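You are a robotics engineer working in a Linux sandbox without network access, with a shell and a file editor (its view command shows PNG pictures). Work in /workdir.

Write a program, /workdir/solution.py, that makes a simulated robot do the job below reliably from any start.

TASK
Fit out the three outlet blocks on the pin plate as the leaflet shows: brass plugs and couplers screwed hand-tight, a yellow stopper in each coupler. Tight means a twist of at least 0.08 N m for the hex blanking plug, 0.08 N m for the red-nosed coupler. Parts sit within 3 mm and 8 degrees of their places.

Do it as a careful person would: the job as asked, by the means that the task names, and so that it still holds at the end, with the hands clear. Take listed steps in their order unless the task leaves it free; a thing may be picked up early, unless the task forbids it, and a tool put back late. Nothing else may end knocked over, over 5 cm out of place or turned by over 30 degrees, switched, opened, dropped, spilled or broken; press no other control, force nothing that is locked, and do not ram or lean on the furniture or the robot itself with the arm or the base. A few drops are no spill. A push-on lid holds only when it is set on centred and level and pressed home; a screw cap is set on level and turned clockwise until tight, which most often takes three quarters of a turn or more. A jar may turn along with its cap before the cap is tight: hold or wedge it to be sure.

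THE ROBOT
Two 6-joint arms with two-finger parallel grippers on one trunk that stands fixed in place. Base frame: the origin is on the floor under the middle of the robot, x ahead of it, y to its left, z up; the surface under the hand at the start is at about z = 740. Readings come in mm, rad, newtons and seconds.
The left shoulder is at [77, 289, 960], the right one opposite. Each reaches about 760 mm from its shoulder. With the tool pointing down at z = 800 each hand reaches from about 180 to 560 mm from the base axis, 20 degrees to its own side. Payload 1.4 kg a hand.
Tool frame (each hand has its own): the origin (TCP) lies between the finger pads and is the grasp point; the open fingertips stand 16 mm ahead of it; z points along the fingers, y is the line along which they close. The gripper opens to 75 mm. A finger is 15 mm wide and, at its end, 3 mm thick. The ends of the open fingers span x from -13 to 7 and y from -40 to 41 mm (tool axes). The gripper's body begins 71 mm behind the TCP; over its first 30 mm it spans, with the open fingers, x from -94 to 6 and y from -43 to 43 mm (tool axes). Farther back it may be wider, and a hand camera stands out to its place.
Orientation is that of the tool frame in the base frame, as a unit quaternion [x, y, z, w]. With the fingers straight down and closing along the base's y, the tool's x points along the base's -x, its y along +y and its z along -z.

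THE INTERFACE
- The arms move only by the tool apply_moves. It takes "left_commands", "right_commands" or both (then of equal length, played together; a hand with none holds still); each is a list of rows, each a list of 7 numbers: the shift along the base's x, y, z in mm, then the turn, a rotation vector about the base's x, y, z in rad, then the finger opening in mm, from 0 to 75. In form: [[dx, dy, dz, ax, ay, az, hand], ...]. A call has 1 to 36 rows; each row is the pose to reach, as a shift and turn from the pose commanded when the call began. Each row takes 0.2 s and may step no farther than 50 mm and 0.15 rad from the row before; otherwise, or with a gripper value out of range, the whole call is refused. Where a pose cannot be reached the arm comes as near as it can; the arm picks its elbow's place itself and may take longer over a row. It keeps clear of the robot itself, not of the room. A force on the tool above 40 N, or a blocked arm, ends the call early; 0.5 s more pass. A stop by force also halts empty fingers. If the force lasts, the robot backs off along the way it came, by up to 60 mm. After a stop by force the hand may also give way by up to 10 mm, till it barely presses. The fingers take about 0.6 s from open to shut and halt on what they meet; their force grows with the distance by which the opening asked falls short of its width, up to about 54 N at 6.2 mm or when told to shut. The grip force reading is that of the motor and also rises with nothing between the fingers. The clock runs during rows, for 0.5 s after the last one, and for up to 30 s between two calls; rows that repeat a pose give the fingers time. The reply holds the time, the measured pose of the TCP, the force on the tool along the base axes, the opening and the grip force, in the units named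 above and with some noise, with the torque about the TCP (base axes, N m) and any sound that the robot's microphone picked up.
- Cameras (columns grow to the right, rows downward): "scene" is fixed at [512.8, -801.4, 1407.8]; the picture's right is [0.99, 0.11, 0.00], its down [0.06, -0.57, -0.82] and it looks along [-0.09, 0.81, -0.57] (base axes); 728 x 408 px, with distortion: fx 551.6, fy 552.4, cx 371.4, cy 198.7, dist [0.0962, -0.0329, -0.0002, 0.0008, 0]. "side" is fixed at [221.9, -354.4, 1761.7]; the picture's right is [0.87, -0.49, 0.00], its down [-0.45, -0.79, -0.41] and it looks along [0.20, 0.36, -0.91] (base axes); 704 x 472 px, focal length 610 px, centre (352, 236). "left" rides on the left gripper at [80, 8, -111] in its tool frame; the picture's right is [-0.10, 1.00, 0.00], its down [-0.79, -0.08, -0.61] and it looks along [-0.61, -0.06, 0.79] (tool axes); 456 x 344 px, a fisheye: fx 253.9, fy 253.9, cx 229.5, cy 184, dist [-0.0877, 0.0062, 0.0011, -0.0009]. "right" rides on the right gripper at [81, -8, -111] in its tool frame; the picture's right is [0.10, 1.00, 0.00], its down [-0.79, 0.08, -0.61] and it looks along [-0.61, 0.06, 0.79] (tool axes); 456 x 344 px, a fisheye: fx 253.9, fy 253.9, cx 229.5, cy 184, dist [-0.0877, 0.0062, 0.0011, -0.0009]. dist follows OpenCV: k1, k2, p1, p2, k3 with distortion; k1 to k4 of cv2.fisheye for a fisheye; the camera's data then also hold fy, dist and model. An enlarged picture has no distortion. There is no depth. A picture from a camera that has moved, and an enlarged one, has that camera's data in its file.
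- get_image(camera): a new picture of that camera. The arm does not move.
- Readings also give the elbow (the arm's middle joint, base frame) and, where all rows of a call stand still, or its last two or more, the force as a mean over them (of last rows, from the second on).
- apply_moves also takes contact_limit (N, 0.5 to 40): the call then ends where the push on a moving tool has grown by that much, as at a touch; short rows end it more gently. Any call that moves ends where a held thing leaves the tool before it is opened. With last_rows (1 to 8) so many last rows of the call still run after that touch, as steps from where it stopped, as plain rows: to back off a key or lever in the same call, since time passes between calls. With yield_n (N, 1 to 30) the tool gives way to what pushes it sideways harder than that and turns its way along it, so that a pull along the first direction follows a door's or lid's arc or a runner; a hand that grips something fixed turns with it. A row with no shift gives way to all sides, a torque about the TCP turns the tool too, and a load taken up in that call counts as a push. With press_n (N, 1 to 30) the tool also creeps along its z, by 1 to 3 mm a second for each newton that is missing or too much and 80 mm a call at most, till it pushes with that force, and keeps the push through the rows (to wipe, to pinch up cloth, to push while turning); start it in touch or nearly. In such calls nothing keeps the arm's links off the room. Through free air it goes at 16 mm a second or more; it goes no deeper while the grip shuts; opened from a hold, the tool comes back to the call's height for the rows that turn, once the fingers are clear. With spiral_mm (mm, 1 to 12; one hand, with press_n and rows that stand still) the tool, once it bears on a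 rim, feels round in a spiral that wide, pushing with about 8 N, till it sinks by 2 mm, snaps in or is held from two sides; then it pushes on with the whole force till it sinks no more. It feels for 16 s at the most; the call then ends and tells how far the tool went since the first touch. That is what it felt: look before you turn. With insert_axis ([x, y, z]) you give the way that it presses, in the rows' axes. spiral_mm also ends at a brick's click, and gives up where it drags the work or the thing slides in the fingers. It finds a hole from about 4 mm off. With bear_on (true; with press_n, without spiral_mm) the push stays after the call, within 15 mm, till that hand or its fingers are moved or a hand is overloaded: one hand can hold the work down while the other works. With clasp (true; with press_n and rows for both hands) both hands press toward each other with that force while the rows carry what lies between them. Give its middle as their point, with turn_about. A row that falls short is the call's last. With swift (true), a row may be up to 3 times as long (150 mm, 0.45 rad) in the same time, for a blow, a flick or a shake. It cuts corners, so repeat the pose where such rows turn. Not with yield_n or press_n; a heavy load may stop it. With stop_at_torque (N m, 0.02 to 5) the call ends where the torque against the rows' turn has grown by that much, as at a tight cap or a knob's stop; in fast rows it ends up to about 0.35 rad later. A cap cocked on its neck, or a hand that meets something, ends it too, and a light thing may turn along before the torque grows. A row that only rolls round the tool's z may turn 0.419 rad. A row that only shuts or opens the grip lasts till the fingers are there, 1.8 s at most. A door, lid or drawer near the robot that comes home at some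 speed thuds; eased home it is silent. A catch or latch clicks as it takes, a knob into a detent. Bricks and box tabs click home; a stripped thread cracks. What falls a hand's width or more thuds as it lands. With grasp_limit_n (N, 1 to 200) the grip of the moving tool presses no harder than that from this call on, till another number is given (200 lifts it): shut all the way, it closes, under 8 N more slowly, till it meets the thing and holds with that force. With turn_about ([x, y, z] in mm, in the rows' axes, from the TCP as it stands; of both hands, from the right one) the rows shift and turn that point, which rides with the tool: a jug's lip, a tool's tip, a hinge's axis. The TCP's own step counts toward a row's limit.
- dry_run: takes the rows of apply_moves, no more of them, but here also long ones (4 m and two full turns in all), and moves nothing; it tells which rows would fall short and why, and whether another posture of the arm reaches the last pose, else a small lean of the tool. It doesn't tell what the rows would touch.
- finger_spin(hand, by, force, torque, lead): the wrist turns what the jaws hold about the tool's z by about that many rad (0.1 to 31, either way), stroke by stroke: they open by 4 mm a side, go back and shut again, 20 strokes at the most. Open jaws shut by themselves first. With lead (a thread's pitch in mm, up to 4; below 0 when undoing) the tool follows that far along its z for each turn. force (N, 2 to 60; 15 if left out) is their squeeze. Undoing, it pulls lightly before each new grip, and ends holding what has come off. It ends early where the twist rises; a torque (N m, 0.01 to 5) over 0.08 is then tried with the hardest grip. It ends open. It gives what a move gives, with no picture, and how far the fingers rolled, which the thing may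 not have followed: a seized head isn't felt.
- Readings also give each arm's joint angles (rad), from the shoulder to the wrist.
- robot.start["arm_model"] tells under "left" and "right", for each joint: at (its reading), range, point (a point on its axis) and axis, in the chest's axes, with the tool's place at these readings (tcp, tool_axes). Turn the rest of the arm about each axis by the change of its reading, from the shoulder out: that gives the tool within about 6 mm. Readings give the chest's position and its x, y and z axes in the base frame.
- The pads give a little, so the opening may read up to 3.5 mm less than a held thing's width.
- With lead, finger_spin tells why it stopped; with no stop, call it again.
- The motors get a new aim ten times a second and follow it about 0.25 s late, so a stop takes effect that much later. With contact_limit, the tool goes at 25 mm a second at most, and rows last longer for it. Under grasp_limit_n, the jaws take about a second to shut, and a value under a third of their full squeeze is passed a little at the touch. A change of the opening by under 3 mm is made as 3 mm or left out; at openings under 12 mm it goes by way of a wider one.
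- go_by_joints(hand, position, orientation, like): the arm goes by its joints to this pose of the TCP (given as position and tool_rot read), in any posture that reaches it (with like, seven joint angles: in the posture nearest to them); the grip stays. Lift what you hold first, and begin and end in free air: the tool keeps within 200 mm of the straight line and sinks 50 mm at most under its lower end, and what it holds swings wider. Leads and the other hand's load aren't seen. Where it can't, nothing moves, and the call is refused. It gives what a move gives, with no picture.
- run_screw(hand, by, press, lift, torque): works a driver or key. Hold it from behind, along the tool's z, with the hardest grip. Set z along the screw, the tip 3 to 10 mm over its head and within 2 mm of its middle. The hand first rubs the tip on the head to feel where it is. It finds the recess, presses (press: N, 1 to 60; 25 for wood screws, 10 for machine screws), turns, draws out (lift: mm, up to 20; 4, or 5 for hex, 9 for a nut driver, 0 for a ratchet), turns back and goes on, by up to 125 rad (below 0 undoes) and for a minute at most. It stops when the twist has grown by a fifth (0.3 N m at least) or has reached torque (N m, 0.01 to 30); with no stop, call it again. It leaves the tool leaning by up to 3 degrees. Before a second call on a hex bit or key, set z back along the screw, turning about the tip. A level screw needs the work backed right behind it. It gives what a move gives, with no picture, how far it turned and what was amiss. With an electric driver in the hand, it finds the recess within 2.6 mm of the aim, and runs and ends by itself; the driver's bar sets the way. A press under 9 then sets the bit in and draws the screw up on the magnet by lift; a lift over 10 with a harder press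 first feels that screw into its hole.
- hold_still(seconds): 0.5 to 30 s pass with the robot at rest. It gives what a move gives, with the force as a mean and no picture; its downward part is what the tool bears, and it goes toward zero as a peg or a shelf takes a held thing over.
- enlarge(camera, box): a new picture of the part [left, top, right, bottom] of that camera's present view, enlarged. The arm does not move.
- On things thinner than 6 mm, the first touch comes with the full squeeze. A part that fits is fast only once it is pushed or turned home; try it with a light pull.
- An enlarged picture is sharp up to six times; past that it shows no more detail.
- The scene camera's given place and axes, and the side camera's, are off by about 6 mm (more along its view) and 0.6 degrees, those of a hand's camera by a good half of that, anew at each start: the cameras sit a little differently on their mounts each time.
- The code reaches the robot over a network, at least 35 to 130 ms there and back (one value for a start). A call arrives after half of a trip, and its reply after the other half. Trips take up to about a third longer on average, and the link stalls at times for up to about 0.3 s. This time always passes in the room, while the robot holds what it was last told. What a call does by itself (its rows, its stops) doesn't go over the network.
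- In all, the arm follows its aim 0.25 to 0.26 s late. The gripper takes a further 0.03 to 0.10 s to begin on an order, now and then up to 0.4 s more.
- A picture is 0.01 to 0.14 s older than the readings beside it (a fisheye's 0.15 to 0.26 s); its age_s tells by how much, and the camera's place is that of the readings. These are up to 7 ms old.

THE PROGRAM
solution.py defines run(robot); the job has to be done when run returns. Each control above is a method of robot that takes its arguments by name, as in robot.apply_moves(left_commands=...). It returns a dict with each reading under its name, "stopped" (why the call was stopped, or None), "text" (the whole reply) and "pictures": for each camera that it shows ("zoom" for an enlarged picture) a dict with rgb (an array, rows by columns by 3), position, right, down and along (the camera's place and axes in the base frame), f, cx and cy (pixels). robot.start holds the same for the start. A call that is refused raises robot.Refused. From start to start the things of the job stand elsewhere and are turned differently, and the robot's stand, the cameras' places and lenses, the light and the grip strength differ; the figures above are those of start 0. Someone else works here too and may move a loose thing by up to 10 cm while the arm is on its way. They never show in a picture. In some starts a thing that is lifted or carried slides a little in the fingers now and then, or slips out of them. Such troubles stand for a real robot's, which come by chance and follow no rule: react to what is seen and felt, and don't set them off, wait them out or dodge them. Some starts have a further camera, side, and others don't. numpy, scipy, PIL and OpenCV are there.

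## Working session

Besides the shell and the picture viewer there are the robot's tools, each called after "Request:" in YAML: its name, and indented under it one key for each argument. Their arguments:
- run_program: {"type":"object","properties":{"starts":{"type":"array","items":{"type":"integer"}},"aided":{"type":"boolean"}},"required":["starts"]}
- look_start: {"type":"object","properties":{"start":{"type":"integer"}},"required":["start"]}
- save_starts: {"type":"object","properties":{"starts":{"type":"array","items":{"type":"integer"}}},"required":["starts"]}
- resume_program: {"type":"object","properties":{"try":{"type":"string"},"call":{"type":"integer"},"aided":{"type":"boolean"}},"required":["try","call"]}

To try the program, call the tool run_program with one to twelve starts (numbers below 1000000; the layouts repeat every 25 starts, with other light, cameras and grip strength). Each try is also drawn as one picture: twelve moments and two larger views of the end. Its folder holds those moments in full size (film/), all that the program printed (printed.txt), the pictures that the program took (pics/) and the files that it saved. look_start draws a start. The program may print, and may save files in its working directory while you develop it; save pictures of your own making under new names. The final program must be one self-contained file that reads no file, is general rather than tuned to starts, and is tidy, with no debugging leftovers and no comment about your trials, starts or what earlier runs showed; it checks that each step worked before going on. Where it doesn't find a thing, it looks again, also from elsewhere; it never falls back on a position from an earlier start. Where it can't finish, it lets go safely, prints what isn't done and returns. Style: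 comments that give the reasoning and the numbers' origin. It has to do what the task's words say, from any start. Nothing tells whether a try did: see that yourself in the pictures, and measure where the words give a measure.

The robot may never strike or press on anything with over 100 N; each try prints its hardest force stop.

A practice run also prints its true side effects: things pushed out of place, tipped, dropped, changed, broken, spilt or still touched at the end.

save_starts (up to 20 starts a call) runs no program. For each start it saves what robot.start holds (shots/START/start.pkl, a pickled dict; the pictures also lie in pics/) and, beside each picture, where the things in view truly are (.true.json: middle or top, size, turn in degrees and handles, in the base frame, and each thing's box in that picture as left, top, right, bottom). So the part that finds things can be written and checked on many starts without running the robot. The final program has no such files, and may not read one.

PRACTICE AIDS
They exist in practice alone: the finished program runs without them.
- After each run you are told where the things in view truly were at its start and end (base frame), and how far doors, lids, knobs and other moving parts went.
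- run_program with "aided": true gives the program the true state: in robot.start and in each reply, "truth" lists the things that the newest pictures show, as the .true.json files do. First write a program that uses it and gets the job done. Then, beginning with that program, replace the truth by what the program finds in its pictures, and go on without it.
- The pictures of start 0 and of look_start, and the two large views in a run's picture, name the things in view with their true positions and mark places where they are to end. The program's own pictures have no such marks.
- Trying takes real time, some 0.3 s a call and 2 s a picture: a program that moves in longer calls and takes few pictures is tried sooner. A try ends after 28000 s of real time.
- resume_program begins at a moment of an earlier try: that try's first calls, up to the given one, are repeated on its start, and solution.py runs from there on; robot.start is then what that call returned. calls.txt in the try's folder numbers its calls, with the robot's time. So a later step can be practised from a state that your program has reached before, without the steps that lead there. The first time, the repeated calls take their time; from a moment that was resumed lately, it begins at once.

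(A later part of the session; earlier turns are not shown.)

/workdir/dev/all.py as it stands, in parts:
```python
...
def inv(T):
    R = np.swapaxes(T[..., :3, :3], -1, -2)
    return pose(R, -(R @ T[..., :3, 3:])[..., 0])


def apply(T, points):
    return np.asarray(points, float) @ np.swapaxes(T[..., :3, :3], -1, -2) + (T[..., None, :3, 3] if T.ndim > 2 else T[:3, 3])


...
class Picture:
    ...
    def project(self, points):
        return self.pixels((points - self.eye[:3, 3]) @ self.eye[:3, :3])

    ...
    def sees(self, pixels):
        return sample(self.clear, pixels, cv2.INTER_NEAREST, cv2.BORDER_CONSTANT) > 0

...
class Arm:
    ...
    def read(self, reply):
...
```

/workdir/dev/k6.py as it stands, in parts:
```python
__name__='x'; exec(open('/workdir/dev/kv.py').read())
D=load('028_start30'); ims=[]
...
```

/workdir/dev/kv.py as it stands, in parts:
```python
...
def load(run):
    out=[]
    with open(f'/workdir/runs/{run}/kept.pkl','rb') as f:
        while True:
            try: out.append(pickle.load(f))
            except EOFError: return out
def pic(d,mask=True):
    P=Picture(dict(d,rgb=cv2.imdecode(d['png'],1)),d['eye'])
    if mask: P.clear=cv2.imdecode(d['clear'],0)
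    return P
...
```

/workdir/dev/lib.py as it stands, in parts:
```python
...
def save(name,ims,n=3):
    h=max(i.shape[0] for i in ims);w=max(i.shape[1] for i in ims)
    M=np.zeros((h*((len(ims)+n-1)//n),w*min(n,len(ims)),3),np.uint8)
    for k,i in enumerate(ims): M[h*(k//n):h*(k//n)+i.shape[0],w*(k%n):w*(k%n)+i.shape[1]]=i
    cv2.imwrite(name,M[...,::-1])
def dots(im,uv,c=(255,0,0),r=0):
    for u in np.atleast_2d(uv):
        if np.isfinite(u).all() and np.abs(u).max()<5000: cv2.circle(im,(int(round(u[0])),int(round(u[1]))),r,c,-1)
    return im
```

```bash
cd /workdir && sed -n 1,260p dev/src/60_job.py
```

```text
# ---------------------------------------------------------------- the job

FLAT = np.pi / 3  # of a hexagon
PITCH = 1.33  # 19 threads to the inch
PROUD = 2.2  # a part may seem this much too high: the 3 mm allowed, less what a picture errs by


def screwed(home, angle, height):
    """A part's pose, turned clockwise from `home` and at a height over it."""
    return shifted(home @ pose(rot(-angle * Z)), height * Z)


class Job:
    def __init__(self, robot):
        self.arms = [Arm(robot, hand) for hand in SIDE]
        self.arm = self.arms[0]  # the one at work; the other is parked
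        self.scene = Scene()
        self.slots = [Slot(kind, seat) for kind in KINDS for seat in SEATS[::-1]]
        self.level = 0  # the tool's height at the work in hand
        self.lost_at = None  # where a thing was last, when it has gone

    # ---- getting about

    @staticmethod
    def parked(arm):
        return inverse(arm.side, pose(tool_turn(0), (250, 450 * arm.side, 1000)))

    def get_bearings(self):
        """Each arm finds its fingers and the board from high up, where there is nothing to run into."""
        for arm, other in (self.arms, self.arms[::-1]):
            other.swing(self.parked(other))
            self.arm, fingers = arm, False
            for x, y, yaw in ((330, 150, 0), (330, 220, -0.5), (370, 60, 0), (300, 40, -0.6), (400, 200, 0.4), (330, -30, 0.3)):
                arm.swing(inverse(arm.side, pose(tool_turn(yaw * arm.side), (x, y * arm.side, 960))))
                fingers = fingers or arm.find_fingers()
                if fingers and arm.find_board():
                    break
            else:
                raise Trouble("the board was not found")
        self.place_base()

    def place_base(self):
        self.scene.base = blend(*(arm.mounting(arm.errors) for arm in self.arms), 0.5)

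    def travel(self, arm, q):
        """Takes an arm to joint angles, on the safest of some arches over the bench."""
        if arm is not self.arm:
            self.travel(self.arm, self.parked(self.arm))
            self.arm = arm
        start, relief = arm.q, Relief(self.scene)
        if arm.cargo:
            hull = apply(arm.held, arm.cargo.hull[::3])
            body = np.r_[hand_points(arm.opening, arm.opening), np.c_[hull, np.full(len(hull), 4)]]
        else:
            arm.grip, body = OPEN, hand_points(arm.opening, OPEN)
        body[:, 3] += 8  # fast moves cut corners

        def arch(detour, share):
            share = np.asarray(share, float)[..., None]
            along = ramp(share, 0.1, 0.9) if detour.any() else share
            return shifted(arm.tool_at(start + along * (q - start)), ramp(0.5 - np.abs(share - 0.5), 0, 0.2) * detour)

        def cost(detour):
            tools = arch(detour, np.linspace(0, 1, 31)[1:-1])
            room = joint_room(arm.joints_for(tools)).min() - min(joint_room(start), joint_room(q), 0.03)
            return np.sqrt((relief.danger(tools, body) ** 2).mean()) + 100 * (room < -0.01) + distance(detour) / 1000

        detour = min(lattice([0, -40, -90, 40], [0], [0, 30, 70, 120]), key=cost)
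        log('    travel', arm.hand, detour, cost(detour))  #D
        arm.sweep(lambda share: arm.joints_for(arch(detour, share)), 25 if arm.cargo else 34)

    def approach(self, arm, tool):
        self.level = tool[2, 3]
        self.travel(arm, arm.joints_for(self.scene.above(tool, HOVER)))

    def withdraw(self):
        tool = self.arm.tool
        rise = min(self.level + HOVER - tool[2, 3], HOVER)
        if rise > 12:
            self.arm.line(*(self.scene.above(tool, height) for height in np.linspace(12, rise, 3)), speed=10)

    # ---- looking

    def masked(self, picture):
        picture.clear &= ~self.scene.behind_deck(picture.eye[:3, 3], picture.at_height(picture.grid(), TABLE_TOP))
        return self.arm.masked(picture)

    def zoom(self, point, radius):
        return self.masked(self.arm.enlarged(point, radius))

    def look(self):
        """A wide picture, by which the arm also corrects its pose. Gives the picture and whether that worked."""
        picture = self.masked(self.arm.picture())
        located = self.arm.locate([picture], self.scene.landmarks)
        self.place_base()
        return picture, located

    def scan(self, picture, tried):
        """Takes a closer look at whatever stands out in a wide picture, unless it is known or its place was `tried`."""
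        eye, points = picture.eye[:3, 3], picture.at_height(picture.grid(), BOARD_TOP + 10)
        usable = (cv2.erode(picture.clear, None, iterations=6) > 0) & within(points, WORK_AREA) & (distance(points, eye) < 380)
        blue = cv2.GaussianBlur(picture.tints()[BLUE] * picture.clear, (0, 0), 3)
        # In such pictures a block's inlet gives 0.3 or more of blue, and the faintest part, a plug on wood, 0.1 of jumble.
        for kinds, strength, least, radius in ((KINDS[:1], blue, 0.15, 115), (KINDS[1:], picture.jumble(4), 0.08, 60)):
            for u, v in peaks(strength, least):
                point = points[v, u]
                if (not usable[v, u] or any(distance(point, place) < 10 for place in tried)
                        or any(thing.covers(eye, 2 * point - eye, 7) for thing in self.scene.things)):
                    continue
                zoom = self.zoom(point, radius)
                keep('scan', self.arm, zoom, at=point)  #D
                for kind in kinds:
                    likeness, T = recognise(zoom, kind, point)
                    if likeness > 0.12: log('    scan', likeness, describe(kind, T))  #D
                    if likeness > kind.sure and within(apply(T, kind.centre), WORK_AREA):
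                        self.scene.add(Thing(kind, T, likeness))
                tried += [point] * (BLOCK not in kinds)

    def vantages(self, cells):
        """Safe poses from which to look over the bench: their arms, joint angles, cameras' places and the cells they show."""
        x, y, yaw, lean = lattice(np.arange(-150, 151, 75), np.arange(-320, 321, 80), np.arange(-90, 91, 30) * DEG,
                                  np.arange(-0.5, 0.6, 0.25)).T
        relief, views = Relief(self.scene), []
        for arm in self.arms:
            # The camera's view is free of the fingers at 15 degrees to the tool's z; 270 mm away, a part is 20 pixels wide.
            tools = placed(tool_turn(yaw, lean), arm.mount[:3, 3] + 270 * rot(-15 * DEG * Y)[:, 2], np.c_[x, y, BOARD_TOP + 0 * x])
            q, eyes, lens = arm.joints_for(tools), tools @ arm.mount, arm.masked(Picture(arm.lens, np.eye(4)))
            good = (joint_room(q) > 0.15) & (relief.danger(tools, hand_points(OPEN, OPEN) + [0, 0, 0, 20]) < 0.1)
            q, eyes, lens.clear = q[good], eyes[good], cv2.erode(lens.clear, None, iterations=20)
            sights = cells - eyes[:, None, :3, 3]
            shown = (lens.sees(lens.pixels(sights @ eyes[:, :3, :3])) & (distance(sights) < 350) & (unit(sights)[..., 2] < -0.65)
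                     & ~self.scene.behind_deck(eyes[:, None, :3, 3], cells - 15 * self.scene.base[:3, 0]))
            views += zip([arm] * len(q), q, eyes[:, :3, 3], shown)
        return [np.array(column) for column in zip(*views)]

    def go_to_best(self, arms, joints, worth):
        """Goes to the vantage that is worth most for the way there, and gives its number."""
        best = (worth / (3 + np.where(arms == self.arm, np.abs(joints - self.arm.q).max(1), 4))).argmax()
        self.travel(arms[best], joints[best])
        return best

    def search(self, kinds, near=None, looks=24):
        """Looks over the bench, or round `near`, and goes on while a thing of these kinds is missing. Gives the pictures."""
        cells = lattice(np.arange(-190, 191, 38), np.arange(-380, 381, 38), [BOARD_TOP])
        arms, joints, eyes, shown = self.vantages(cells)
        sights = unit(cells - eyes[:, None])
        unseen = shown.any(0) & (True if near is None else distance(cells[:, :2], near[:2]) < 110)
        worth, enough = shown * (0.02 + unseen), 0.1 * unseen.sum()
        pictures, tried = [], []
        for look in range(looks):
            i = self.go_to_best(arms, joints, worth.sum(1))
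            log('  view', arms[i].hand, eyes[i], 'gain', worth[i].sum(), 'unseen', unseen.sum())  #D
            picture, located = self.look()
            if located:
                self.scan(picture, tried)
                pictures.append(picture)
                unseen &= ~shown[i]
            if unseen.sum() <= enough and not set(kinds) & set(self.scene.missing()):
                break
            # What was seen is worth little more, and nothing from the same side. Every so often all is tried anew.
            same_side = ramp(distance(sights, sights[i]), 0.6, 0.1)
            worth *= 1 - shown[i] * (0.85 * located + (1 - 0.85 * located) * same_side)
            tried *= look % 8 < 7
        log('  search over, missing', [kind.name for kind in self.scene.missing()], 'deck', apply(self.scene.base, [[168, -200, 825], [168, 200, 825]]).ravel() + np.tile(BOARD0 if BOARD0 is not None else 0 * Z, 2))  #D
        return pictures

    def lose(self, thing):
        self.scene.things.remove(thing)
        self.lost_at = thing.centre
        return Trouble(f"a {thing.kind.name} is no longer where it was")

    def find_again(self, thing, afresh):
        """Looks closely at a thing under the hand. `afresh` allows that it has been moved or lies otherwise."""
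        self.look()
        zoom = self.zoom(thing.centre, thing.kind.size + (30 if afresh else 12))
        results = [follow_up(zoom, thing.kind, thing.pose, 14 if afresh else 7)]
        if afresh:
            results.append(recognise(zoom, thing.kind, thing.centre))
        likeness, T = max(results, key=lambda result: result[0])
        keep('again', self.arm, zoom, kind=thing.kind.name, was=thing.pose, found=T, likeness=likeness)  #D
        log('    again', [round(result[0], 2) for result in results], describe(thing.kind, T), 'moved', apply(T, thing.kind.centre) - thing.centre)  #D
        # A thing that is where it was expected needs less proof.
        if likeness < thing.kind.sure * (0.7 if distance(apply(T, thing.kind.centre), thing.centre) < 5 else 1):
            raise self.lose(thing)
        thing.pose, thing.likeness = T, likeness

    def gauge(self, zoom=None):
        """Measures how the held thing sits in the fingers: afresh, or as a slight correction in the given picture."""
        arm, kind = self.arm, self.arm.cargo
        if arm.opening < EMPTY:
            raise Trouble(f"the {kind.name} has slipped out")
        picture = zoom or self.zoom(apply(arm.tool @ arm.held, kind.centre), kind.size + 14)
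        eye, picture.eye = picture.eye, arm.mount
        results = []
        # It can slide and turn only between the pads. A change has to look clearly better than none.
        for T, play in ((arm.held, 0.5), (track(picture, kind, arm.held, 4 if zoom else 10, [0.07 * Y]), 2)):
            T = refine(picture, kind, T, play * np.diag([1, 0.4, 1]), play * np.diag([0.01, 0.02, 0.01]))
            results.append((likeness(picture, kind, T) - 0.02 * play, T))
        score, T = max(results, key=lambda result: result[0])
        log('    gauge', [round(result[0], 2) for result in results], 'shift', apply(T, kind.centre) - apply(arm.held, kind.centre), 'turn', np.degrees(rotvec(T[:3, :3] @ arm.held[:3, :3].T)), 'pinch', apply(inv(T), PINCH), 'w', arm.opening, describe(kind, arm.tool @ T))  #D
        picture.eye = eye
        if score > 0.4 * kind.sure:
            arm.held = T
        keep('gauge', arm, picture)  #D

    def holds_well(self):
        """The pads give by up to 3.5 mm, and a hexagon is 3 mm wider over its corners."""
        return abs(self.arm.opening - grip_width(self.arm.cargo, self.arm.held)) < 4.5

    def check_hold(self):
        if not self.holds_well():
            raise Trouble(f"the fingers have no proper hold of the {self.arm.cargo.name}")

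    # ---- taking and leaving

    def grasp(self, thing, tool, held):
        """Comes down on a thing, with a last look on the way, and grips it."""
        arm, kind, above = self.arm, thing.kind, self.scene.above
        arm.grip = grip_opening(kind, held)
        arm.line(above(tool, HOVER - 10), above(tool, 25))
        if thing.fitted:
            self.look()
        else:
            pinch, before = apply(inv(held), PINCH), thing.pose
            self.find_again(thing, afresh=False)
            tool = shifted(tool, apply(thing.pose, pinch) - apply(before, pinch))
        arm.line(above(tool, 12), tool, speed=6)
        log('    at grasp', apply(inv(arm.tool) @ tool, PINCH) - PINCH)  #D
        arm.set_grip(0, kind.squeeze)
        log('    shut', apply(inv(arm.tool) @ tool, PINCH) - PINCH, 'w', arm.opening)  #D
        arm.cargo, arm.held = kind, shifted(held, (apply(inv(arm.tool) @ tool, PINCH) - PINCH) * [1, 0, 1])

    def pick(self, plan):
        kind = plan.kind
        (cost, arm, tool, held), thing = min(((plan.pick(thing, self.arms), thing) for thing in self.scene.loose(kind)),
                                             key=lambda option: option[0][0] - 3 * option[1].likeness)
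        for _ in range(4):
            log('  pick', arm.hand, 'cost', cost, describe(kind, thing.pose), angles(tool), 'pinch', apply(inv(held), PINCH), 'axis', held[:3, 2])  #D
            if cost > HOPELESS:
                self.lost_at = thing.centre
                raise Trouble(f"there is no room to grip a {kind.name}")
            self.approach(arm, tool)
            self.find_again(thing, afresh=True)
            cost, arm, tool, held = plan.pick(thing, self.arms, near=tool)
            change = gap(arm.tool, self.scene.above(tool, HOVER))
            if arm is self.arm and distance(change[:3]) < 25 and distance(change[3:]) < 0.35 and cost < HOPELESS:
                break
        else:
            raise Trouble(f"a {kind.name} looks different from every side")
        log('  take', 'cost', cost, angles(tool), 'pinch', apply(inv(held), PINCH), 'axis', held[:3, 2])  #D
        self.grasp(thing, tool, held)
        self.scene.things.remove(thing)
        self.check_hold()
        self.withdraw()
        self.gauge()

    def let_go(self):
        """Opens the fingers and takes the hand away."""
```

```bash
cd /workdir && sed -n 260,504p dev/src/60_job.py; cat dev/hooks.py dev/build.py
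```

```text
        """Opens the fingers and takes the hand away."""
        arm = self.arm
        kind, arm.cargo = arm.cargo, None
        arm.set_grip(min(max(grip_opening(kind, arm.held), arm.opening + 8), OPEN))
        self.withdraw()
        arm.set_grip(OPEN)

    def put_down(self, tool):
        arm, kind = self.arm, self.arm.cargo
        centre = apply(tool @ arm.held, kind.centre)
        self.approach(arm, tool)
        self.look()
        self.gauge()
        rest = grounded(kind, (tool @ arm.held)[:3, :3], np.r_[centre[:2], ground(centre)])
        tool = rest @ inv(arm.held)
        log('  put', describe(kind, rest), angles(tool))  #D
        arm.line(self.scene.above(tool, 14))
        self.look()
        arm.line(tool, speed=4)
        arm.bear(arm.joints_for(tool), -2.5 * Z)
        log('    down', (arm.tool - tool)[:3, 3], np.degrees(gap(tool, arm.tool)[3:]))  #D
        arm.bear(arm.q, 0 * Z)
        thing = Thing(kind, levelled(kind, arm.tool @ arm.held), 1)
        self.scene.things.append(thing)
        self.let_go()
        self.find_again(thing, afresh=True)

    # ---- fitting

    def register(self, slot):
        """Measures the held thing and its slot in one picture, so that the camera's errors cancel. Gives how far the
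        thing's underside is from the slot's mouth."""
        arm, stack = self.arm, slot.stack(self.scene)
        arm.shaken()
        zoom = self.zoom((apply(slot.seat, BLOCK.HEIGHT * Z) + 2 * slot.mouth) / 3, 55 if stack else 85)
        self.gauge(zoom)
        arm.locate([zoom] if stack else [self.masked(arm.picture()), zoom], lambda eye: self.scene.landmarks(eye, stack))
        log('    register', (arm.tool @ arm.held)[:3, 3] - slot.mouth, 'tilt', np.degrees((arm.tool @ arm.held)[:2, 2]), 'yaw', np.degrees(heading((arm.tool @ arm.held)[:3, 0])))  #D
        return (arm.tool @ arm.held)[:3, 3] - slot.mouth

    def seek(self, slot, home):
        """Brings the held thing into the slot's mouth.

        The joints stick and have play, so the hand cannot be set to within the millimetre that this needs. Instead
        the thing is stood on the rim and pushed, harder and harder, towards the middle, till it drops in.
        """
        arm = self.arm
        entry = 2 if slot.threaded else slot.depth / 2  # a thread drops by its chamfer's depth

        def joints(depth):
            return arm.joints_for(shifted(home, (slot.depth - depth) * Z) @ inv(arm.held))

        arm.line(arm.tool_at(joints(1)), speed=4)
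        arm.bear(joints(1), -3.5 * Z)
        for _ in range(6):
            off = self.register(slot)
            if off[2] < -entry and distance(off[:2]) < 2.5:
                return
            way = unit(-off * [1, 1, 0])
            for push in (1, 1.5, 2, 2.6, 3.2, 4.2):
                arm.bear(joints(2), push * way - 3.5 * Z)
                off = (arm.tool @ arm.held)[:3, 3] - slot.mouth
                log('      slide', push, off)  #D
                if off[2] < -entry or off @ way > 1.5:
                    break
            arm.bear(arm.q, -3.5 * Z)
        raise Trouble(f"{slot} did not go in")

    def insert(self, slot, tool):
        """Takes the held thing to its slot and sets it in. Gives its pose when home."""
        arm, home = self.arm, tool @ self.arm.held
        log('  fit', slot, arm.hand, angles(tool))  #D
        self.approach(arm, tool)
        self.look()
        self.gauge()
        self.check_hold()
        arm.line(shifted(home, (slot.depth + 12) * Z) @ inv(arm.held), speed=10)
        self.look()
        self.register(slot)
        self.seek(slot, home)
        slot.thing = Thing(slot.kind, shifted(home, (slot.depth - 3) * Z), 1, fitted=True)
        self.scene.add(slot.thing)
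        return home

    def retake(self, plan):
        """Grips a part that is in its slot already. Gives its pose when home."""
        thing = plan.slot.thing
        arm, held, home = plan.retake(self.arms)
        angle = -heading((inv(home) @ thing.pose)[:3, 0]) % FLAT
        thing.pose = screwed(home, angle, thing.pose[2, 3] - home[2, 3])
        log('  retake', arm.hand, angles(thing.pose @ inv(held)))  #D
        self.approach(arm, thing.pose @ inv(held))
        self.look()
        self.grasp(thing, thing.pose @ inv(held), held)
        self.check_hold()
        return home

    def screw(self, slot, home):
        """Turns the held part down, stroke by stroke, till it has withstood the hand in two grips running."""
        arm, kind, thing, stroke = self.arm, self.arm.cargo, slot.thing, STROKE * 2 * np.pi / len(SPINS)
        withstood = 0

        def path(start, end, pace):
            angles = np.linspace(start, end, int(abs(end - start) / pace) + 2)[1:]
            return [arm.joints_for(screwed(home, angle, height) @ inv(arm.held)) for angle in angles]

        def angle_of(T):
            return wrap(-heading((inv(home) @ T)[:3, 0]) - stroke / 2) + stroke / 2

        angle, height = angle_of(thing.pose), max(thing.pose[2, 3] - home[2, 3], 0)
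        for count in range(18):
            # The last strokes are slow, for the stop acts a quarter of a second late.
            free = arm.follow(path(angle, stroke, 0.13 if height > 1.5 else 0.08), -3 * Z, rest=1, stop_at_torque=0.2)
            reached = stroke if free else angle_of(arm.tool @ arm.held)
            height = max(height - PITCH * (reached - angle) / (2 * np.pi), 0)
            log('    stroke', count, free, np.degrees([angle, reached]), 'height', height, (arm.tool @ arm.held - home)[:3, 3], 'w', arm.opening, 'T', arm.reply[arm.hand + '_ft_torque'] * np.array(10), 'lag', np.degrees(arm.aim - arm.q - arm.bias))  #D
            thing.pose = screwed(home, reached, height)
            withstood = 0 if free else 1 + withstood * (reached - angle < 0.6)
            if withstood == 2:
                return
            # A new grip, a whole number of the hexagon's flats back.
            angle = (reached + 0.1) % FLAT - 0.1
            arm.follow(path(reached, reached, 1), rest=0)
            arm.set_grip(grip_opening(kind, arm.held))
            arm.follow(path(reached, angle, 0.14))
            arm.set_grip(0, kind.squeeze)
            self.check_hold()
        raise Trouble(f"{slot} did not get tight")

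    def press(self, slot, home):
        """Pushes the held thing down, harder and harder, till it is home."""
        arm = self.arm
        for force in (8, 16, 25):
            arm.bear(arm.joints_for(home @ inv(arm.held)), -force * Z)
            if self.register(slot)[2] < 1 - slot.depth:
                break
        arm.bear(arm.q, 0 * Z)

    def inspect(self, slot):
        """Looks from the side at what has been put into a slot. Gives how far it stands proud."""
        thing, kind, stack = slot.thing, slot.kind, slot.stack(self.scene)
        arms, joints, eyes, shown = self.vantages(np.array([thing.centre, slot.seat[:3, 3]]))
        hidden = sum(other.covers(thing.centre, eyes, 8) for other in self.scene.things if other not in [thing, *stack])
        worth = shown.all(1) * (hidden == 0) * ramp(distance(unit(thing.centre - eyes)[:, :2]), 0.3, 0.65)
        for _ in range(2):
            i = self.go_to_best(arms, joints, worth)
            self.look()
            zoom = self.zoom((thing.centre + apply(slot.seat, BLOCK.HEIGHT * Z)) / 2, 65)
            if stack:
                self.arm.locate([zoom], lambda eye: self.scene.landmarks(eye, stack))
            likeness, T = follow_in(zoom, kind, shifted(thing.pose, (slot.home[2, 3] + 2 - thing.pose[2, 3]) * Z))
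            off = apply(T, kind.centre) - apply(slot.home, kind.centre)
            keep('fitted', self.arm, zoom, kind=kind.name, found=T, likeness=likeness)  #D
            log('  inspect', likeness, off, 'slant', distance(unit(thing.centre - eyes[i])[:2]), describe(kind, T))  #D
            if likeness > 0.6 * kind.sure and distance(off[:2]) < 2.5 and T[2, 2] > np.cos(6 * DEG):
                if kind is not BLOCK or off[2] < PROUD:
                    thing.pose = screwed(slot.home, -heading(T[:3, 0]) * slot.threaded, off[2] * (off[2] > PROUD))
                    return off[2]
            worth *= distance(eyes, eyes[i]) > 120
        slot.thing = None
        raise self.lose(thing)

    # ---- the steps in their order

    def recover(self, slot):
        """Gets the hand clear after a step that failed. It keeps only a thing that it has lifted."""
        arm = self.arm
        arm.shaken()
        if arm.cargo and not slot.thing:
            arm.set_grip(0, arm.cargo.squeeze)
            if arm.opening > EMPTY and (self.holds_well() or arm.tool[2, 3] > self.level + 15):
                return self.withdraw()
            self.lost_at = apply(arm.tool @ arm.held, arm.cargo.centre)
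        self.let_go() if arm.cargo else self.withdraw()

    def advance(self, slot, may_fit):
        """Does what has to be done next for a slot."""
        if slot.thing:
            slot.done = self.inspect(slot) < PROUD and (slot.driven or not slot.threaded)
            if slot.done:
                return
            home = self.retake(Plan(self.scene, self.arms, slot))
        else:
            if not self.arm.cargo and (self.lost_at is not None or not self.scene.loose(slot.kind)):
                near, self.lost_at = self.lost_at, None
                self.search([slot.kind], near)
                if not self.scene.loose(slot.kind):
                    raise Trouble(f"no {slot.kind.name} is to be found")
            plan = Plan(self.scene, self.arms, slot)
            if not self.arm.cargo:
                self.pick(plan)
            cost, tool, fits = plan.release(self.arm, may_fit)
            log('  release cost', cost, fits)  #D
            if not fits:
                return self.put_down(tool)
            home = self.insert(slot, tool)
        slot.driven = False
        self.screw(slot, home) if slot.threaded else self.press(slot, home)
        slot.driven = True
        self.let_go()

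    def fill(self, slot):
        """Works at a slot till it is done or too much has gone wrong. A thing that twice failed to go in is gripped anew."""
        troubles, in_this_grip, troubled = 0, 0, False
        for _ in range(24):
            try:
                if troubled:
                    self.recover(slot)
                if slot.done or troubles >= 8:
                    return
                troubled, in_this_grip = False, in_this_grip * bool(self.arm.cargo)
                self.advance(slot, may_fit=in_this_grip < 2)
            except Trouble as trouble:
                log('TROUBLE', trouble)  #D
                print(f"With {slot}: {trouble}.")
                troubles, in_this_grip, troubled = troubles + 1, in_this_grip + 1, True

    def work(self):
        self.get_bearings()
        self.scene.find_leaflet(self.search(KINDS))
        for thing in self.scene.things: log('  have', thing.likeness, describe(thing.kind, thing.pose))  #D
        self.carry_on()

    def carry_on(self):
        for i, slot in enumerate(self.slots):
            if not slot.done:
                checkpoint(self, 'slot%d' % i)  #D
                log('SLOT', i, slot)  #D
                self.fill(slot)
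                if not slot.done:
                    raise Trouble(f"{slot} could not be fitted")


def run(robot):
    robot = Spy(robot)  #D
    job = Job(robot)
    try:
        job.work()
    except Trouble as trouble:
        print("Stopped:", trouble)
    for slot in job.slots:
        if not slot.done:
            print("Not done:", slot)
    job.travel(job.arm, job.parked(job.arm))
    log('END')  #D
import pickle, time, base64
LOG = open('log.txt', 'w')
PICS, TRUTH, CLOCK = [], {}, [0.0]
KEY = {'twin': 'block', 'hex ': 'plug', 'red-': 'coupler', 'yell': 'stopper'}
BOARD0 = None
def log(*a):
    np.set_printoptions(precision=1, suppress=True, linewidth=220)
    print('%4d' % CLOCK[0], *[f'{x:.2f}' if isinstance(x, (float, np.floating)) else x for x in a], file=LOG, flush=True)
def keep(tag, A, P, **kw):
    d = dict(tag=tag, t=CLOCK[0], png=cv2.imencode('.png', P.rgb)[1], f=P.focal[0], fy=P.focal[1], cx=P.centre[0] + .5, cy=P.centre[1] + .5, eye=P.eye, tool=A.tool, mount=A.mount,
             opening=A.opening, hand=A.hand, cargo=A.cargo and A.cargo.name, held=A.held, q=A.q, truth=list(TRUTH.get('now', [])), board=BOARD0, clear=cv2.imencode('.png', P.clear)[1], **kw)
    if P.warp is not None: d.update(model='fisheye', dist=list(P.warp[3::-1]))
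    with open('kept.pkl', 'ab') as f: pickle.dump(d, f)
def heard(A, reply):
    CLOCK[0] = reply['time_s']
    lines = [l for l in reply['text'].split('\n') if 'sound' in l or 'hear' in l or 'short' in l or 'reach' in l]
    if lines or reply['stopped']: log('      !!', reply['stopped'], lines)
def true_near(point):
    ts = [t for t in TRUTH.get('now', []) if t['name'][:4] in KEY]
    if not ts or BOARD0 is None: return ''
    t = min(ts, key=lambda t: distance(np.array(t['centre']) - BOARD0, point))
    return '| true %s off %s yaw %d tilt %d' % (KEY[t['name'][:4]], np.round(point - np.array(t['centre']) + BOARD0, 1), t['yaw'], t['tilt'])
def describe(kind, T):
    c = apply(T, kind.centre)
    return '%s at %s tilt %.0f dir %.0f %s' % (kind.name, np.round(c, 1), np.degrees(np.arccos(np.clip(T[2, 2], -1, 1))), np.degrees(heading(T[:3, 0] if abs(T[2, 2]) > .8 else T[:3, 2])), true_near(c))
def angles(T): return 'yaw %.0f lean %.0f cant %.0f' % tuple(np.degrees([wrap(heading(T[:3, 1]) - np.pi / 2), np.arctan2(-T[2, 0], -T[2, 2]), np.arcsin(np.clip(T[2, 1], -1, 1))]))
def final_look(job, thing, tool):
    A = job.arm; job.look(); z = job.zoom(thing.centre, thing.kind.size + 12); s, T = follow_up(z, thing.kind, thing.pose, 7)
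    keep('final', A, z, kind=thing.kind.name, was=thing.pose, found=T, likeness=s)
    c = apply(inv(A.tool) @ T, thing.kind.centre) - apply(inv(tool), thing.centre)
    log('    final look', s, 'thing off in tool', c, describe(thing.kind, T))
class Spy:
    def __init__(s, robot):
        global BOARD0
        s.r, s.start, s.Refused, s.n, s.tcps = robot, robot.start, robot.Refused, 0, [0 * Z]
        for t in robot.start.get('truth', []):
            if 'board' in t['name']: BOARD0 = np.array(t['centre']) * [1, 1, 0]
            if 'leaflet' in t['name']: log('true leaflet', t['centre'], t['yaw'])
        log('true board', BOARD0)
    def __getattr__(s, name):
        def call(**kw):
            r = getattr(s.r, name)(**kw); s.n += 1
            if r.get('truth'):
                TRUTH['now'] = r['truth']
                tcps = [np.array(r[h + '_position']) for h in SIDE if h + '_position' in r] or s.tcps
                s.tcps = tcps
                for t in r['truth']:
                    if t['name'][:4] in KEY:
                        c = np.array(t['centre'], float); known = TRUTH.setdefault(t['name'], [])
                        if not any(distance(c, k) < 6 for k in known):
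                            if len(known) >= 3 and min(distance(c, p) for p in tcps) > 45 and BOARD0 is not None: log('TRUE NEW PLACE', KEY[t['name'][:4]], c - BOARD0, 'tilt', t['tilt'])
                            known.append(c)
            return r
        return call
def checkpoint(job, name):
    state = dict(arms=[{k: (v.name if k == 'cargo' and v else v) for k, v in A.__dict__.items() if k not in ('robot', 'reply', 'lens')} for A in job.arms], active=job.arms.index(job.arm),
                 scene={k: v for k, v in job.scene.__dict__.items() if k != 'things'}, things=[dict(t.__dict__, kind=t.kind.name) for t in job.scene.things], board=BOARD0, n=job.arm.robot.n,
                 slots=[s.thing and job.scene.things.index(s.thing) for s in job.slots])
    pickle.dump(state, open('%s.state' % name, 'wb')); log('checkpoint', name, 'after call', job.arm.robot.n)
def restore(robot):
    global BOARD0
    s = pickle.loads(base64.b64decode(STATE)); K = {k.name: k for k in KINDS}; BOARD0 = s['board']; robot.n = s['n'] + 2
    robot.start = dict(robot.start, pictures={h: robot.r.get_image(camera=h)['pictures'][h] for h in SIDE})
    job = Job(robot)
    for A, d in zip(job.arms, s['arms']): A.__dict__.update(d, cargo=K.get(d['cargo']))
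    job.arm = job.arms[s['active']]; job.scene.__dict__.update(s['scene'])
    for d in s['things']:
        t = Thing(K[d['kind']], d['pose'], 0); t.__dict__.update(d, kind=K[d['kind']]); job.scene.things.append(t)
    for slot, i in zip(job.slots, s['slots']): slot.thing = None if i is None else job.scene.things[i]; slot.done = i is not None
    return job
_run = run
def run(robot):
    import traceback
    try: (resume(Spy(robot)) if 'STATE' in globals() else _run(robot))
    except Exception: log('CRASH', traceback.format_exc()); print('crash')
def resume(robot):
    job = restore(robot)
    try: job.carry_on()
    except Trouble as t: log('STOPPED', t)
    log('END')
"""build.py final | build.py [state] [extra.py ...]"""
import sys,glob,re,base64,os
s=''.join(open(p).read() for p in sorted(glob.glob('/workdir/dev/src/*.py')))
if sys.argv[1:]==['final']:
    s=''.join(l for l in s.splitlines(True) if not l.rstrip().endswith('#D'))
else:
    for extra in ['/workdir/dev/hooks.py']+sys.argv[1:]: s+='\n\n'+(('STATE = %r\n'%base64.b64encode(open(extra,'rb').read())) if extra.endswith('.state') else open(extra).read())
open('/workdir/solution.py','w').write(s)
os.chdir('/tmp'); exec(compile(s,'solution.py','exec'),{'__name__':'x'})
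```

```bash
cd /workdir && ls runs | tail -15; for d in runs/028_*; do echo $d $(grep -h "true board" $d/log.txt) $(grep -h "search over" $d/log.txt | sed 's/.*deck//' | tr '\n' ' '); done; grep checkpoint runs/028_start33/log.txt; cat dev/kv.py; cat dev/lg.sh; cat dev/ed.py; cat dev/p1.py
```

```text
026_start25
026_start30
026_start35
027_start25
027_start27
027_start30
028_start25
028_start26
028_start27
028_start28
028_start30
028_start32
028_start33
028_start38
029_start33
runs/028_start25 0 true board [395. 35. 0.] [ 163.2 -198.6 821.3 165.4 201.4 819.9] [ 162. -196.3 828.3 164.7 203.7 827.3] [ 161.9 -196.9 825.9 164.2 203.1 824.5] [ 162.4 -197.6 825.1 164.6 202.4 823.5] [ 162.4 -197.6 825.1 164.6 202.4 823.4] [ 162.4 -197.6 825.1 164.6 202.4 823.4] [ 162.4 -197.6 825.1 164.6 202.4 823.4] [ 162.4 -197.6 825.1 164.6 202.4 823.4]
runs/028_start26 0 true board [395. 135. 0.] [ 181.4 -199.3 822.4 179.5 200.7 821.9] [ 181. -199.7 828.8 178.6 200.3 828.4] [ 181.2 -200.4 829.9 178.8 199.6 829. ] [ 181.2 -200.4 829.9 178.8 199.6 829. ] [ 181.2 -200.4 829.9 178.8 199.6 829. ] [ 181.2 -200.4 829.9 178.8 199.6 829. ] [ 181.2 -200.4 829.9 178.8 199.6 829. ] [ 181.2 -200.4 829.9 178.8 199.6 829. ]
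runs/028_start27 0 true board [395. 85. 0.] [ 173.1 -198.5 830.5 170.4 201.5 831.4] [ 172.2 -199.4 832.8 170.2 200.6 833.8] [ 173.6 -199.9 832. 170.8 200.1 833.2] [ 173.4 -200. 831.8 170.6 200. 833.1] [ 174. -200.5 832.3 170.9 199.4 833.4] [ 173.8 -200.7 832.2 170.6 199.3 833.3] [ 174.3 -201. 832.4 170.8 199. 833.4] [ 174.2 -201.1 832.5 170.8 198.9 833.4]
runs/028_start28 0 true board [395. -65. 0.] [ 162.5 -195.8 821.9 163.3 204.2 823.9] [ 168.8 -199.6 821.9 168.2 200.4 823.6] [ 167.7 -197.7 825.2 168.2 202.3 826.3] [ 167.8 -198.1 824.5 168.1 201.9 825.8] [ 168.2 -198.8 823.8 168.2 201.2 825.1] [ 168.3 -199. 823.6 168.2 201. 825. ] [ 168.3 -199. 823.9 168.1 201. 825.3] [ 168.3 -199.1 823.8 168.2 200.9 825.2]
runs/028_start30 0 true board [445. 135. 0.] [ 162.9 -195.8 820.8 154.8 204.1 817.6] [ 164.1 -195.7 823.7 156.7 204.2 821.4] [ 168. -195. 824.1 157.4 204.9 822. ] [ 171. -196.6 829.4 156.1 203.1 828.7] [ 172.2 -197.1 829.2 156.5 202.6 828.5] [ 172.4 -197.2 829. 156.6 202.5 828.3] [ 172.6 -197.4 828.8 156.6 202.3 828.1] [ 173. -197.6 828.6 156.8 202.1 827.9] [ 173.2 -197.7 828.3 156.9 201.9 827.6] [ 173.4 -197.9 828.2 156.9 201.8 827.4]
runs/028_start32 0 true board [395. -15. 0.] [ 180.2 -203.5 821.7 177.1 196.5 822.4] [ 183.1 -203.3 828.3 181.7 196.7 830.2] [ 182.9 -202.7 828.2 181.3 197.3 830. ] [ 180.5 -201. 831.8 180.3 199. 832.7] [ 180. -201.4 832.8 180.9 198.6 832.2] [ 179.5 -201.5 833.1 181.1 198.5 831.8] [ 179.1 -201.4 833.1 181.3 198.6 831.3] [ 179.9 -201.4 832.9 181.5 198.6 831.2]
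runs/028_start33 0 true board [345. 85. 0.] [ 177.7 -197.4 821.6 174.6 202.6 822. ] [ 179.4 -195.9 825.9 175.4 204.1 826.9] [ 179.3 -195. 825.6 175.7 205. 826.5] [ 179.4 -195.2 825.5 175.5 204.8 826.7] [ 179.5 -195.1 825.5 175.6 204.9 826.7] [ 179.5 -195.1 825.4 175.6 204.9 826.6] [ 179.4 -195.1 825.4 175.5 204.9 826.5] [ 179.4 -195.1 825.2 175.4 204.9 826.5] [ 179.5 -195.1 825.2 175.3 204.9 826.6]
runs/028_start38 0 true board [395. 85. 0.] [ 170.8 -198.9 823.1 166.9 201.1 823.6] [ 169.1 -197. 833.2 167.3 203. 832.8] [ 169.1 -197.9 834. 167.3 202. 832.7] [ 169.1 -198.1 834.2 167.4 201.9 832.6] [ 169.3 -198.2 834.2 167.4 201.8 832.7] [ 169.3 -198.3 834.3 167.5 201.7 832.7] [ 169.4 -198.3 834.4 167.5 201.7 832.7] [ 169.4 -198.4 834.4 167.6 201.6 832.7]
  61 checkpoint slot0 after call 58
 108 checkpoint slot1 after call 100
 147 checkpoint slot2 after call 136
 228 checkpoint slot3 after call 191
 395 checkpoint slot4 after call 267
 614 checkpoint slot5 after call 368
 891 checkpoint slot6 after call 516
1112 checkpoint slot7 after call 630
1376 checkpoint slot8 after call 771
1592 checkpoint slot9 after call 880
"""kv.py run  t0 t1 [tags]  -> /tmp/kv.png with overlays"""
exec(open('/workdir/dev/lib.py').read())
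K={k.name:k for k in KINDS}
def load(run):
    out=[]
    with open(f'/workdir/runs/{run}/kept.pkl','rb') as f:
        while True:
            try: out.append(pickle.load(f))
            except EOFError: return out
def pic(d,mask=True):
    P=Picture(dict(d,rgb=cv2.imdecode(d['png'],1)),d['eye'])
    if mask: P.clear=cv2.imdecode(d['clear'],0)
    return P
def show(d,size=520,plain=False):
    P=pic(d); k=size/P.rgb.shape[1]; im=cv2.resize(P.rgb,None,fx=k,fy=k,interpolation=cv2.INTER_CUBIC); cl=cv2.resize(P.clear,im.shape[1::-1],interpolation=cv2.INTER_NEAREST)
    if not plain:
        if d['tag']=='locate': im[cl==0]=(im[cl==0]*.6).astype(np.uint8)
        def draw(pts,c): dots(im,(P.project(pts)+.5)*k-.5,c,1 if size>600 else 0)
        if d['tag']=='locate': draw(bench_edges(P.eye[:3,3])[:,:3],(255,0,255))
        if d['cargo']: T=d['tool']@d['held']; draw(moved_edges(T,K[d['cargo']].outline(apply(inv(T),P.eye[:3,3])))[:,:3],(0,255,0))
        if d.get('found') is not None: T=d['found']; draw(moved_edges(T,K[d['kind']].outline(apply(inv(T),P.eye[:3,3])))[:,:3],(0,255,255))
    cv2.putText(im,'%s %d'%(d['tag'],d['t']),(4,16),0,.55,(255,255,255),2); return im
if __name__=='__main__':
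    D=load(sys.argv[1]); t0,t1=map(float,sys.argv[2:4]); tags=[a for a in sys.argv[4:] if a!='plain']
    S=[d for d in D if t0<=d['t']<t1+1 and (not tags or d['tag'] in tags)]; print(len(S),[(d['tag'],int(d['t'])) for d in S][:30])
    S=S[:12]; n=2 if len(S)<=4 else 3 if len(S)<=9 else 4
    save('/tmp/kv.png',[show(d,1500//n,'plain' in sys.argv) for d in S],n)
#!/bin/bash
# lg.sh run from_t to_t [extra grep -v patterns]
r=$1; a=$2; b=$3; shift 3
awk -v a=$a -v b=$b '$1+0>=a && $1+0<=b' /workdir/runs/$r/log.txt | grep -v -e swept -e ' scan ' -e 'travel' -e checkpoint "${@/#/-e}" | sed -e 's/  */ /g' -e 's/\[ /[/g' -e 's/ \]/]/g' | cut -c1-190
import glob
def sub(a,b):
    hits=[p for p in glob.glob('/workdir/dev/src/*.py') if a in open(p).read()]
    assert len(hits)==1 and open(hits[0]).read().count(a)==1,(hits,a[:80])
    s=open(hits[0]).read(); open(hits[0],'w').write(s.replace(a,b))
def between(start,end,b):
    """replaces from start up to (not including) end"""
    hits=[p for p in glob.glob('/workdir/dev/src/*.py') if start in open(p).read()]
    assert len(hits)==1 and open(hits[0]).read().count(start)==1,(hits,start[:80])
    s=open(hits[0]).read(); i=s.index(start); j=len(s) if end is None else s.index(end,i+len(start)); open(hits[0],'w').write(s[:i]+b+s[j:])
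exec(open('/workdir/dev/lib.py').read()); import os,time; os.chdir('/tmp'); exec(open('/workdir/dev/hooks.py').read())
K={'twin':BLOCK,'hex ':PLUG,'red-':COUPLER,'yell':STOPPER}
def world(s):
    B=board_of(s); robot=Still(s); arms=[Arm(robot,h) for h in SIDE]; S=Scene(); S.base=pose(p=-B)
    for A in arms: A.foot=S.base
    for t in truth(s):
        c=np.array(t['centre'])-B; k=K.get(t['name'][:4])
        if k: S.things.append(Thing(k,placed(rot((t['yaw']+YAW0[k])*DEG*Z)@rot(t['tilt']*DEG*TILT[k]),k.centre,c),.5))
        elif 'leaflet' in t['name']:
            S.leaflet=pose(rot((t['yaw']+90)*DEG*Z),c*[1,1,0]+[0,0,740])@pose(p=(-96.5,0,0)); S.leaflet_half=230
    if S.leaflet_half>1e4: S.leaflet=pose(p=(228,-30,740)); S.leaflet_half=230
    return S,arms
YAW0={BLOCK:0,PLUG:0,COUPLER:0,STOPPER:0}; TILT={BLOCK:X,PLUG:Y,COUPLER:Y,STOPPER:Y}
def simulate(s,verbose=True):
    S,arms=world(s); out=[]
    if s==16:
        for t in S.loose(BLOCK):
            if t.pose[2,2]<.99 and t.pose[0,2]>0: t.pose=turned(t.pose,-38*DEG*t.pose[:3,0],t.centre)
    for kind in KINDS:
        for seat in SEATS[::-1]:
            slot=Slot(kind,seat); steps=[]
            if not S.loose(kind): out.append(kind.name+' missing'); continue
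            t0=time.time(); plan=Plan(S,arms,slot); dt=time.time()-t0
            for n in range(5):
                (c,A,tool,held),th=min(((plan.pick(t,arms),t) for t in S.loose(kind)),key=lambda o:o[0][0])
                if n==0: c0=c; start=describe(kind,th.pose)
                if c>HOPELESS: steps.append('HOPELESS'); S.things.remove(th); S.things.append(Thing(kind,slot.home,1)); S.things[-1].fitted=True; break
                A.held=held; S.things.remove(th); c2,tool2,fit=plan.release(A)
                steps.append('%s[%s]->%s[%s]'%(A.hand[0],angles(tool).replace('yaw ','').replace('lean ','').replace(' cant -0','').replace(' cant 0',''),'SLOT' if fit else np.round((tool2@held)[:2,3]).astype(int),angles(tool2).replace('yaw ','').replace('lean ','').replace(' cant -0','').replace(' cant 0','')))
                S.things.append(Thing(kind,tool2@held,1))
                if fit: S.things[-1].fitted=True; break
            if verbose: print('  %.1fs'%dt,len(plan.rests)//13,'%.1f'%c0,start,' '.join(steps))
            out.append('%s%.0f/%d'%(kind.name[0],c0,len(steps)))
            if c0>12 and not verbose: print('     ','%.1f'%c0,start,' '.join(steps))
    print(s,board_of(s)[:2],' '.join(out),flush=True)
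if __name__=='__main__':
    for s in sys.argv[2:]: simulate(int(s),sys.argv[1]=='v')
```

```bash
cd /workdir && cat dev/lib.py | head -60; cat > dev/d1.py <<'E'
import sys; sys.argv=['x']; __name__='m'
exec(open('/workdir/dev/kv.py').read())
ims=[]
for run in ('028_start33','028_start26','028_start30','028_start32'):
    D=[d for d in load(run) if d['tag']=='locate' and 'dist' in d]
    sc=[]
    for d in D:
        P=pic(d,False); pts=np.c_[np.full(60,168.),np.linspace(-300,300,60),np.full(60,852.)]-d['board']
        px=P.project(pts); sc.append(int((P.sees(px)&(apply(inv(P.eye),pts)[:,2]>10)).sum()))
    print(run,[(int(d['t']),s) for d,s in zip(D,sc) if s>0])
    for i in np.argsort(sc)[::-1][:3]:
        d=D[i]; P=pic(d,False); im=P.rgb.copy()
        for z in (852,798):
            pts=np.c_[np.full(60,168.),np.linspace(-300,300,60),np.full(60,z)]-d['board']; dots(im,P.project(pts),(255,0,255) if z>800 else (0,255,255),0)
        cv2.putText(im,'%s %d'%(run,d['t']),(4,16),0,.55,(255,255,255),2); ims.append(im)
save('/tmp/kv.png',ims,3)
E
python3 dev/d1.py
```

```text
import glob,pickle,json,sys
exec(compile(''.join(open(p).read() for p in sorted(glob.glob('/workdir/dev/src/*.py'))),'/workdir/dev/all.py','exec'))
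open('/workdir/dev/all.py','w').write(''.join(open(p).read() for p in sorted(glob.glob('/workdir/dev/src/*.py'))))
np.set_printoptions(precision=2,suppress=True,linewidth=190)
def truth(s):
    T={}
    for f in glob.glob(f'/workdir/shots/{s}/pics/*.true.json'):
        for t in json.load(open(f))['things']: T[(t['name'],tuple(t['centre']))]=t
    return list(T.values())
def board_of(s): return np.array([t['centre'] for t in truth(s) if 'board' in t['name']][0])*[1,1,0]
class Still:
    class Refused(Exception): pass
    def __init__(s,n): s.start=pickle.load(open(f'/workdir/shots/{n}/start.pkl','rb'))
    def get_image(s,camera): return s.start
def save(name,ims,n=3):
    h=max(i.shape[0] for i in ims);w=max(i.shape[1] for i in ims)
    M=np.zeros((h*((len(ims)+n-1)//n),w*min(n,len(ims)),3),np.uint8)
    for k,i in enumerate(ims): M[h*(k//n):h*(k//n)+i.shape[0],w*(k%n):w*(k%n)+i.shape[1]]=i
    cv2.imwrite(name,M[...,::-1])
def dots(im,uv,c=(255,0,0),r=0):
    for u in np.atleast_2d(uv):
        if np.isfinite(u).all() and np.abs(u).max()<5000: cv2.circle(im,(int(round(u[0])),int(round(u[1]))),r,c,-1)
    return im
028_start33 [(17, 4), (25, 27), (49, 22), (61, 57), (152, 18), (155, 15), (193, 49), (196, 25), (424, 49), (426, 45), (437, 48), (452, 27), (454, 25), (648, 37), (650, 32), (736, 26), (739, 20), (891, 7), (1123, 16), (1127, 5), (1139, 53), (1141, 29), (1151, 54), (1164, 4), (1187, 41), (1190, 42), (1200, 42), (1592, 29), (1599, 19), (1602, 21), (1608, 35), (1613, 3), (1620, 20), (1623, 21), (1629, 29), (1634, 10), (1641, 19), (1645, 21), (1650, 35), (1655, 5), (1662, 19), (1665, 20), (1670, 35), (1675, 5), (1682, 18), (1685, 20), (1691, 35), (1695, 4), (1702, 21), (1704, 21), (1710, 28), (1715, 9), (1722, 19), (1726, 22), (1732, 28), (1737, 9), (1744, 19), (1747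, 20)]
028_start26 [(47, 13), (50, 27), (118, 18)]
028_start30 [(51, 41), (55, 32), (166, 2), (383, 1), (425, 8), (428, 7), (439, 8)]
028_start32 [(47, 7), (58, 33), (69, 4)]
```

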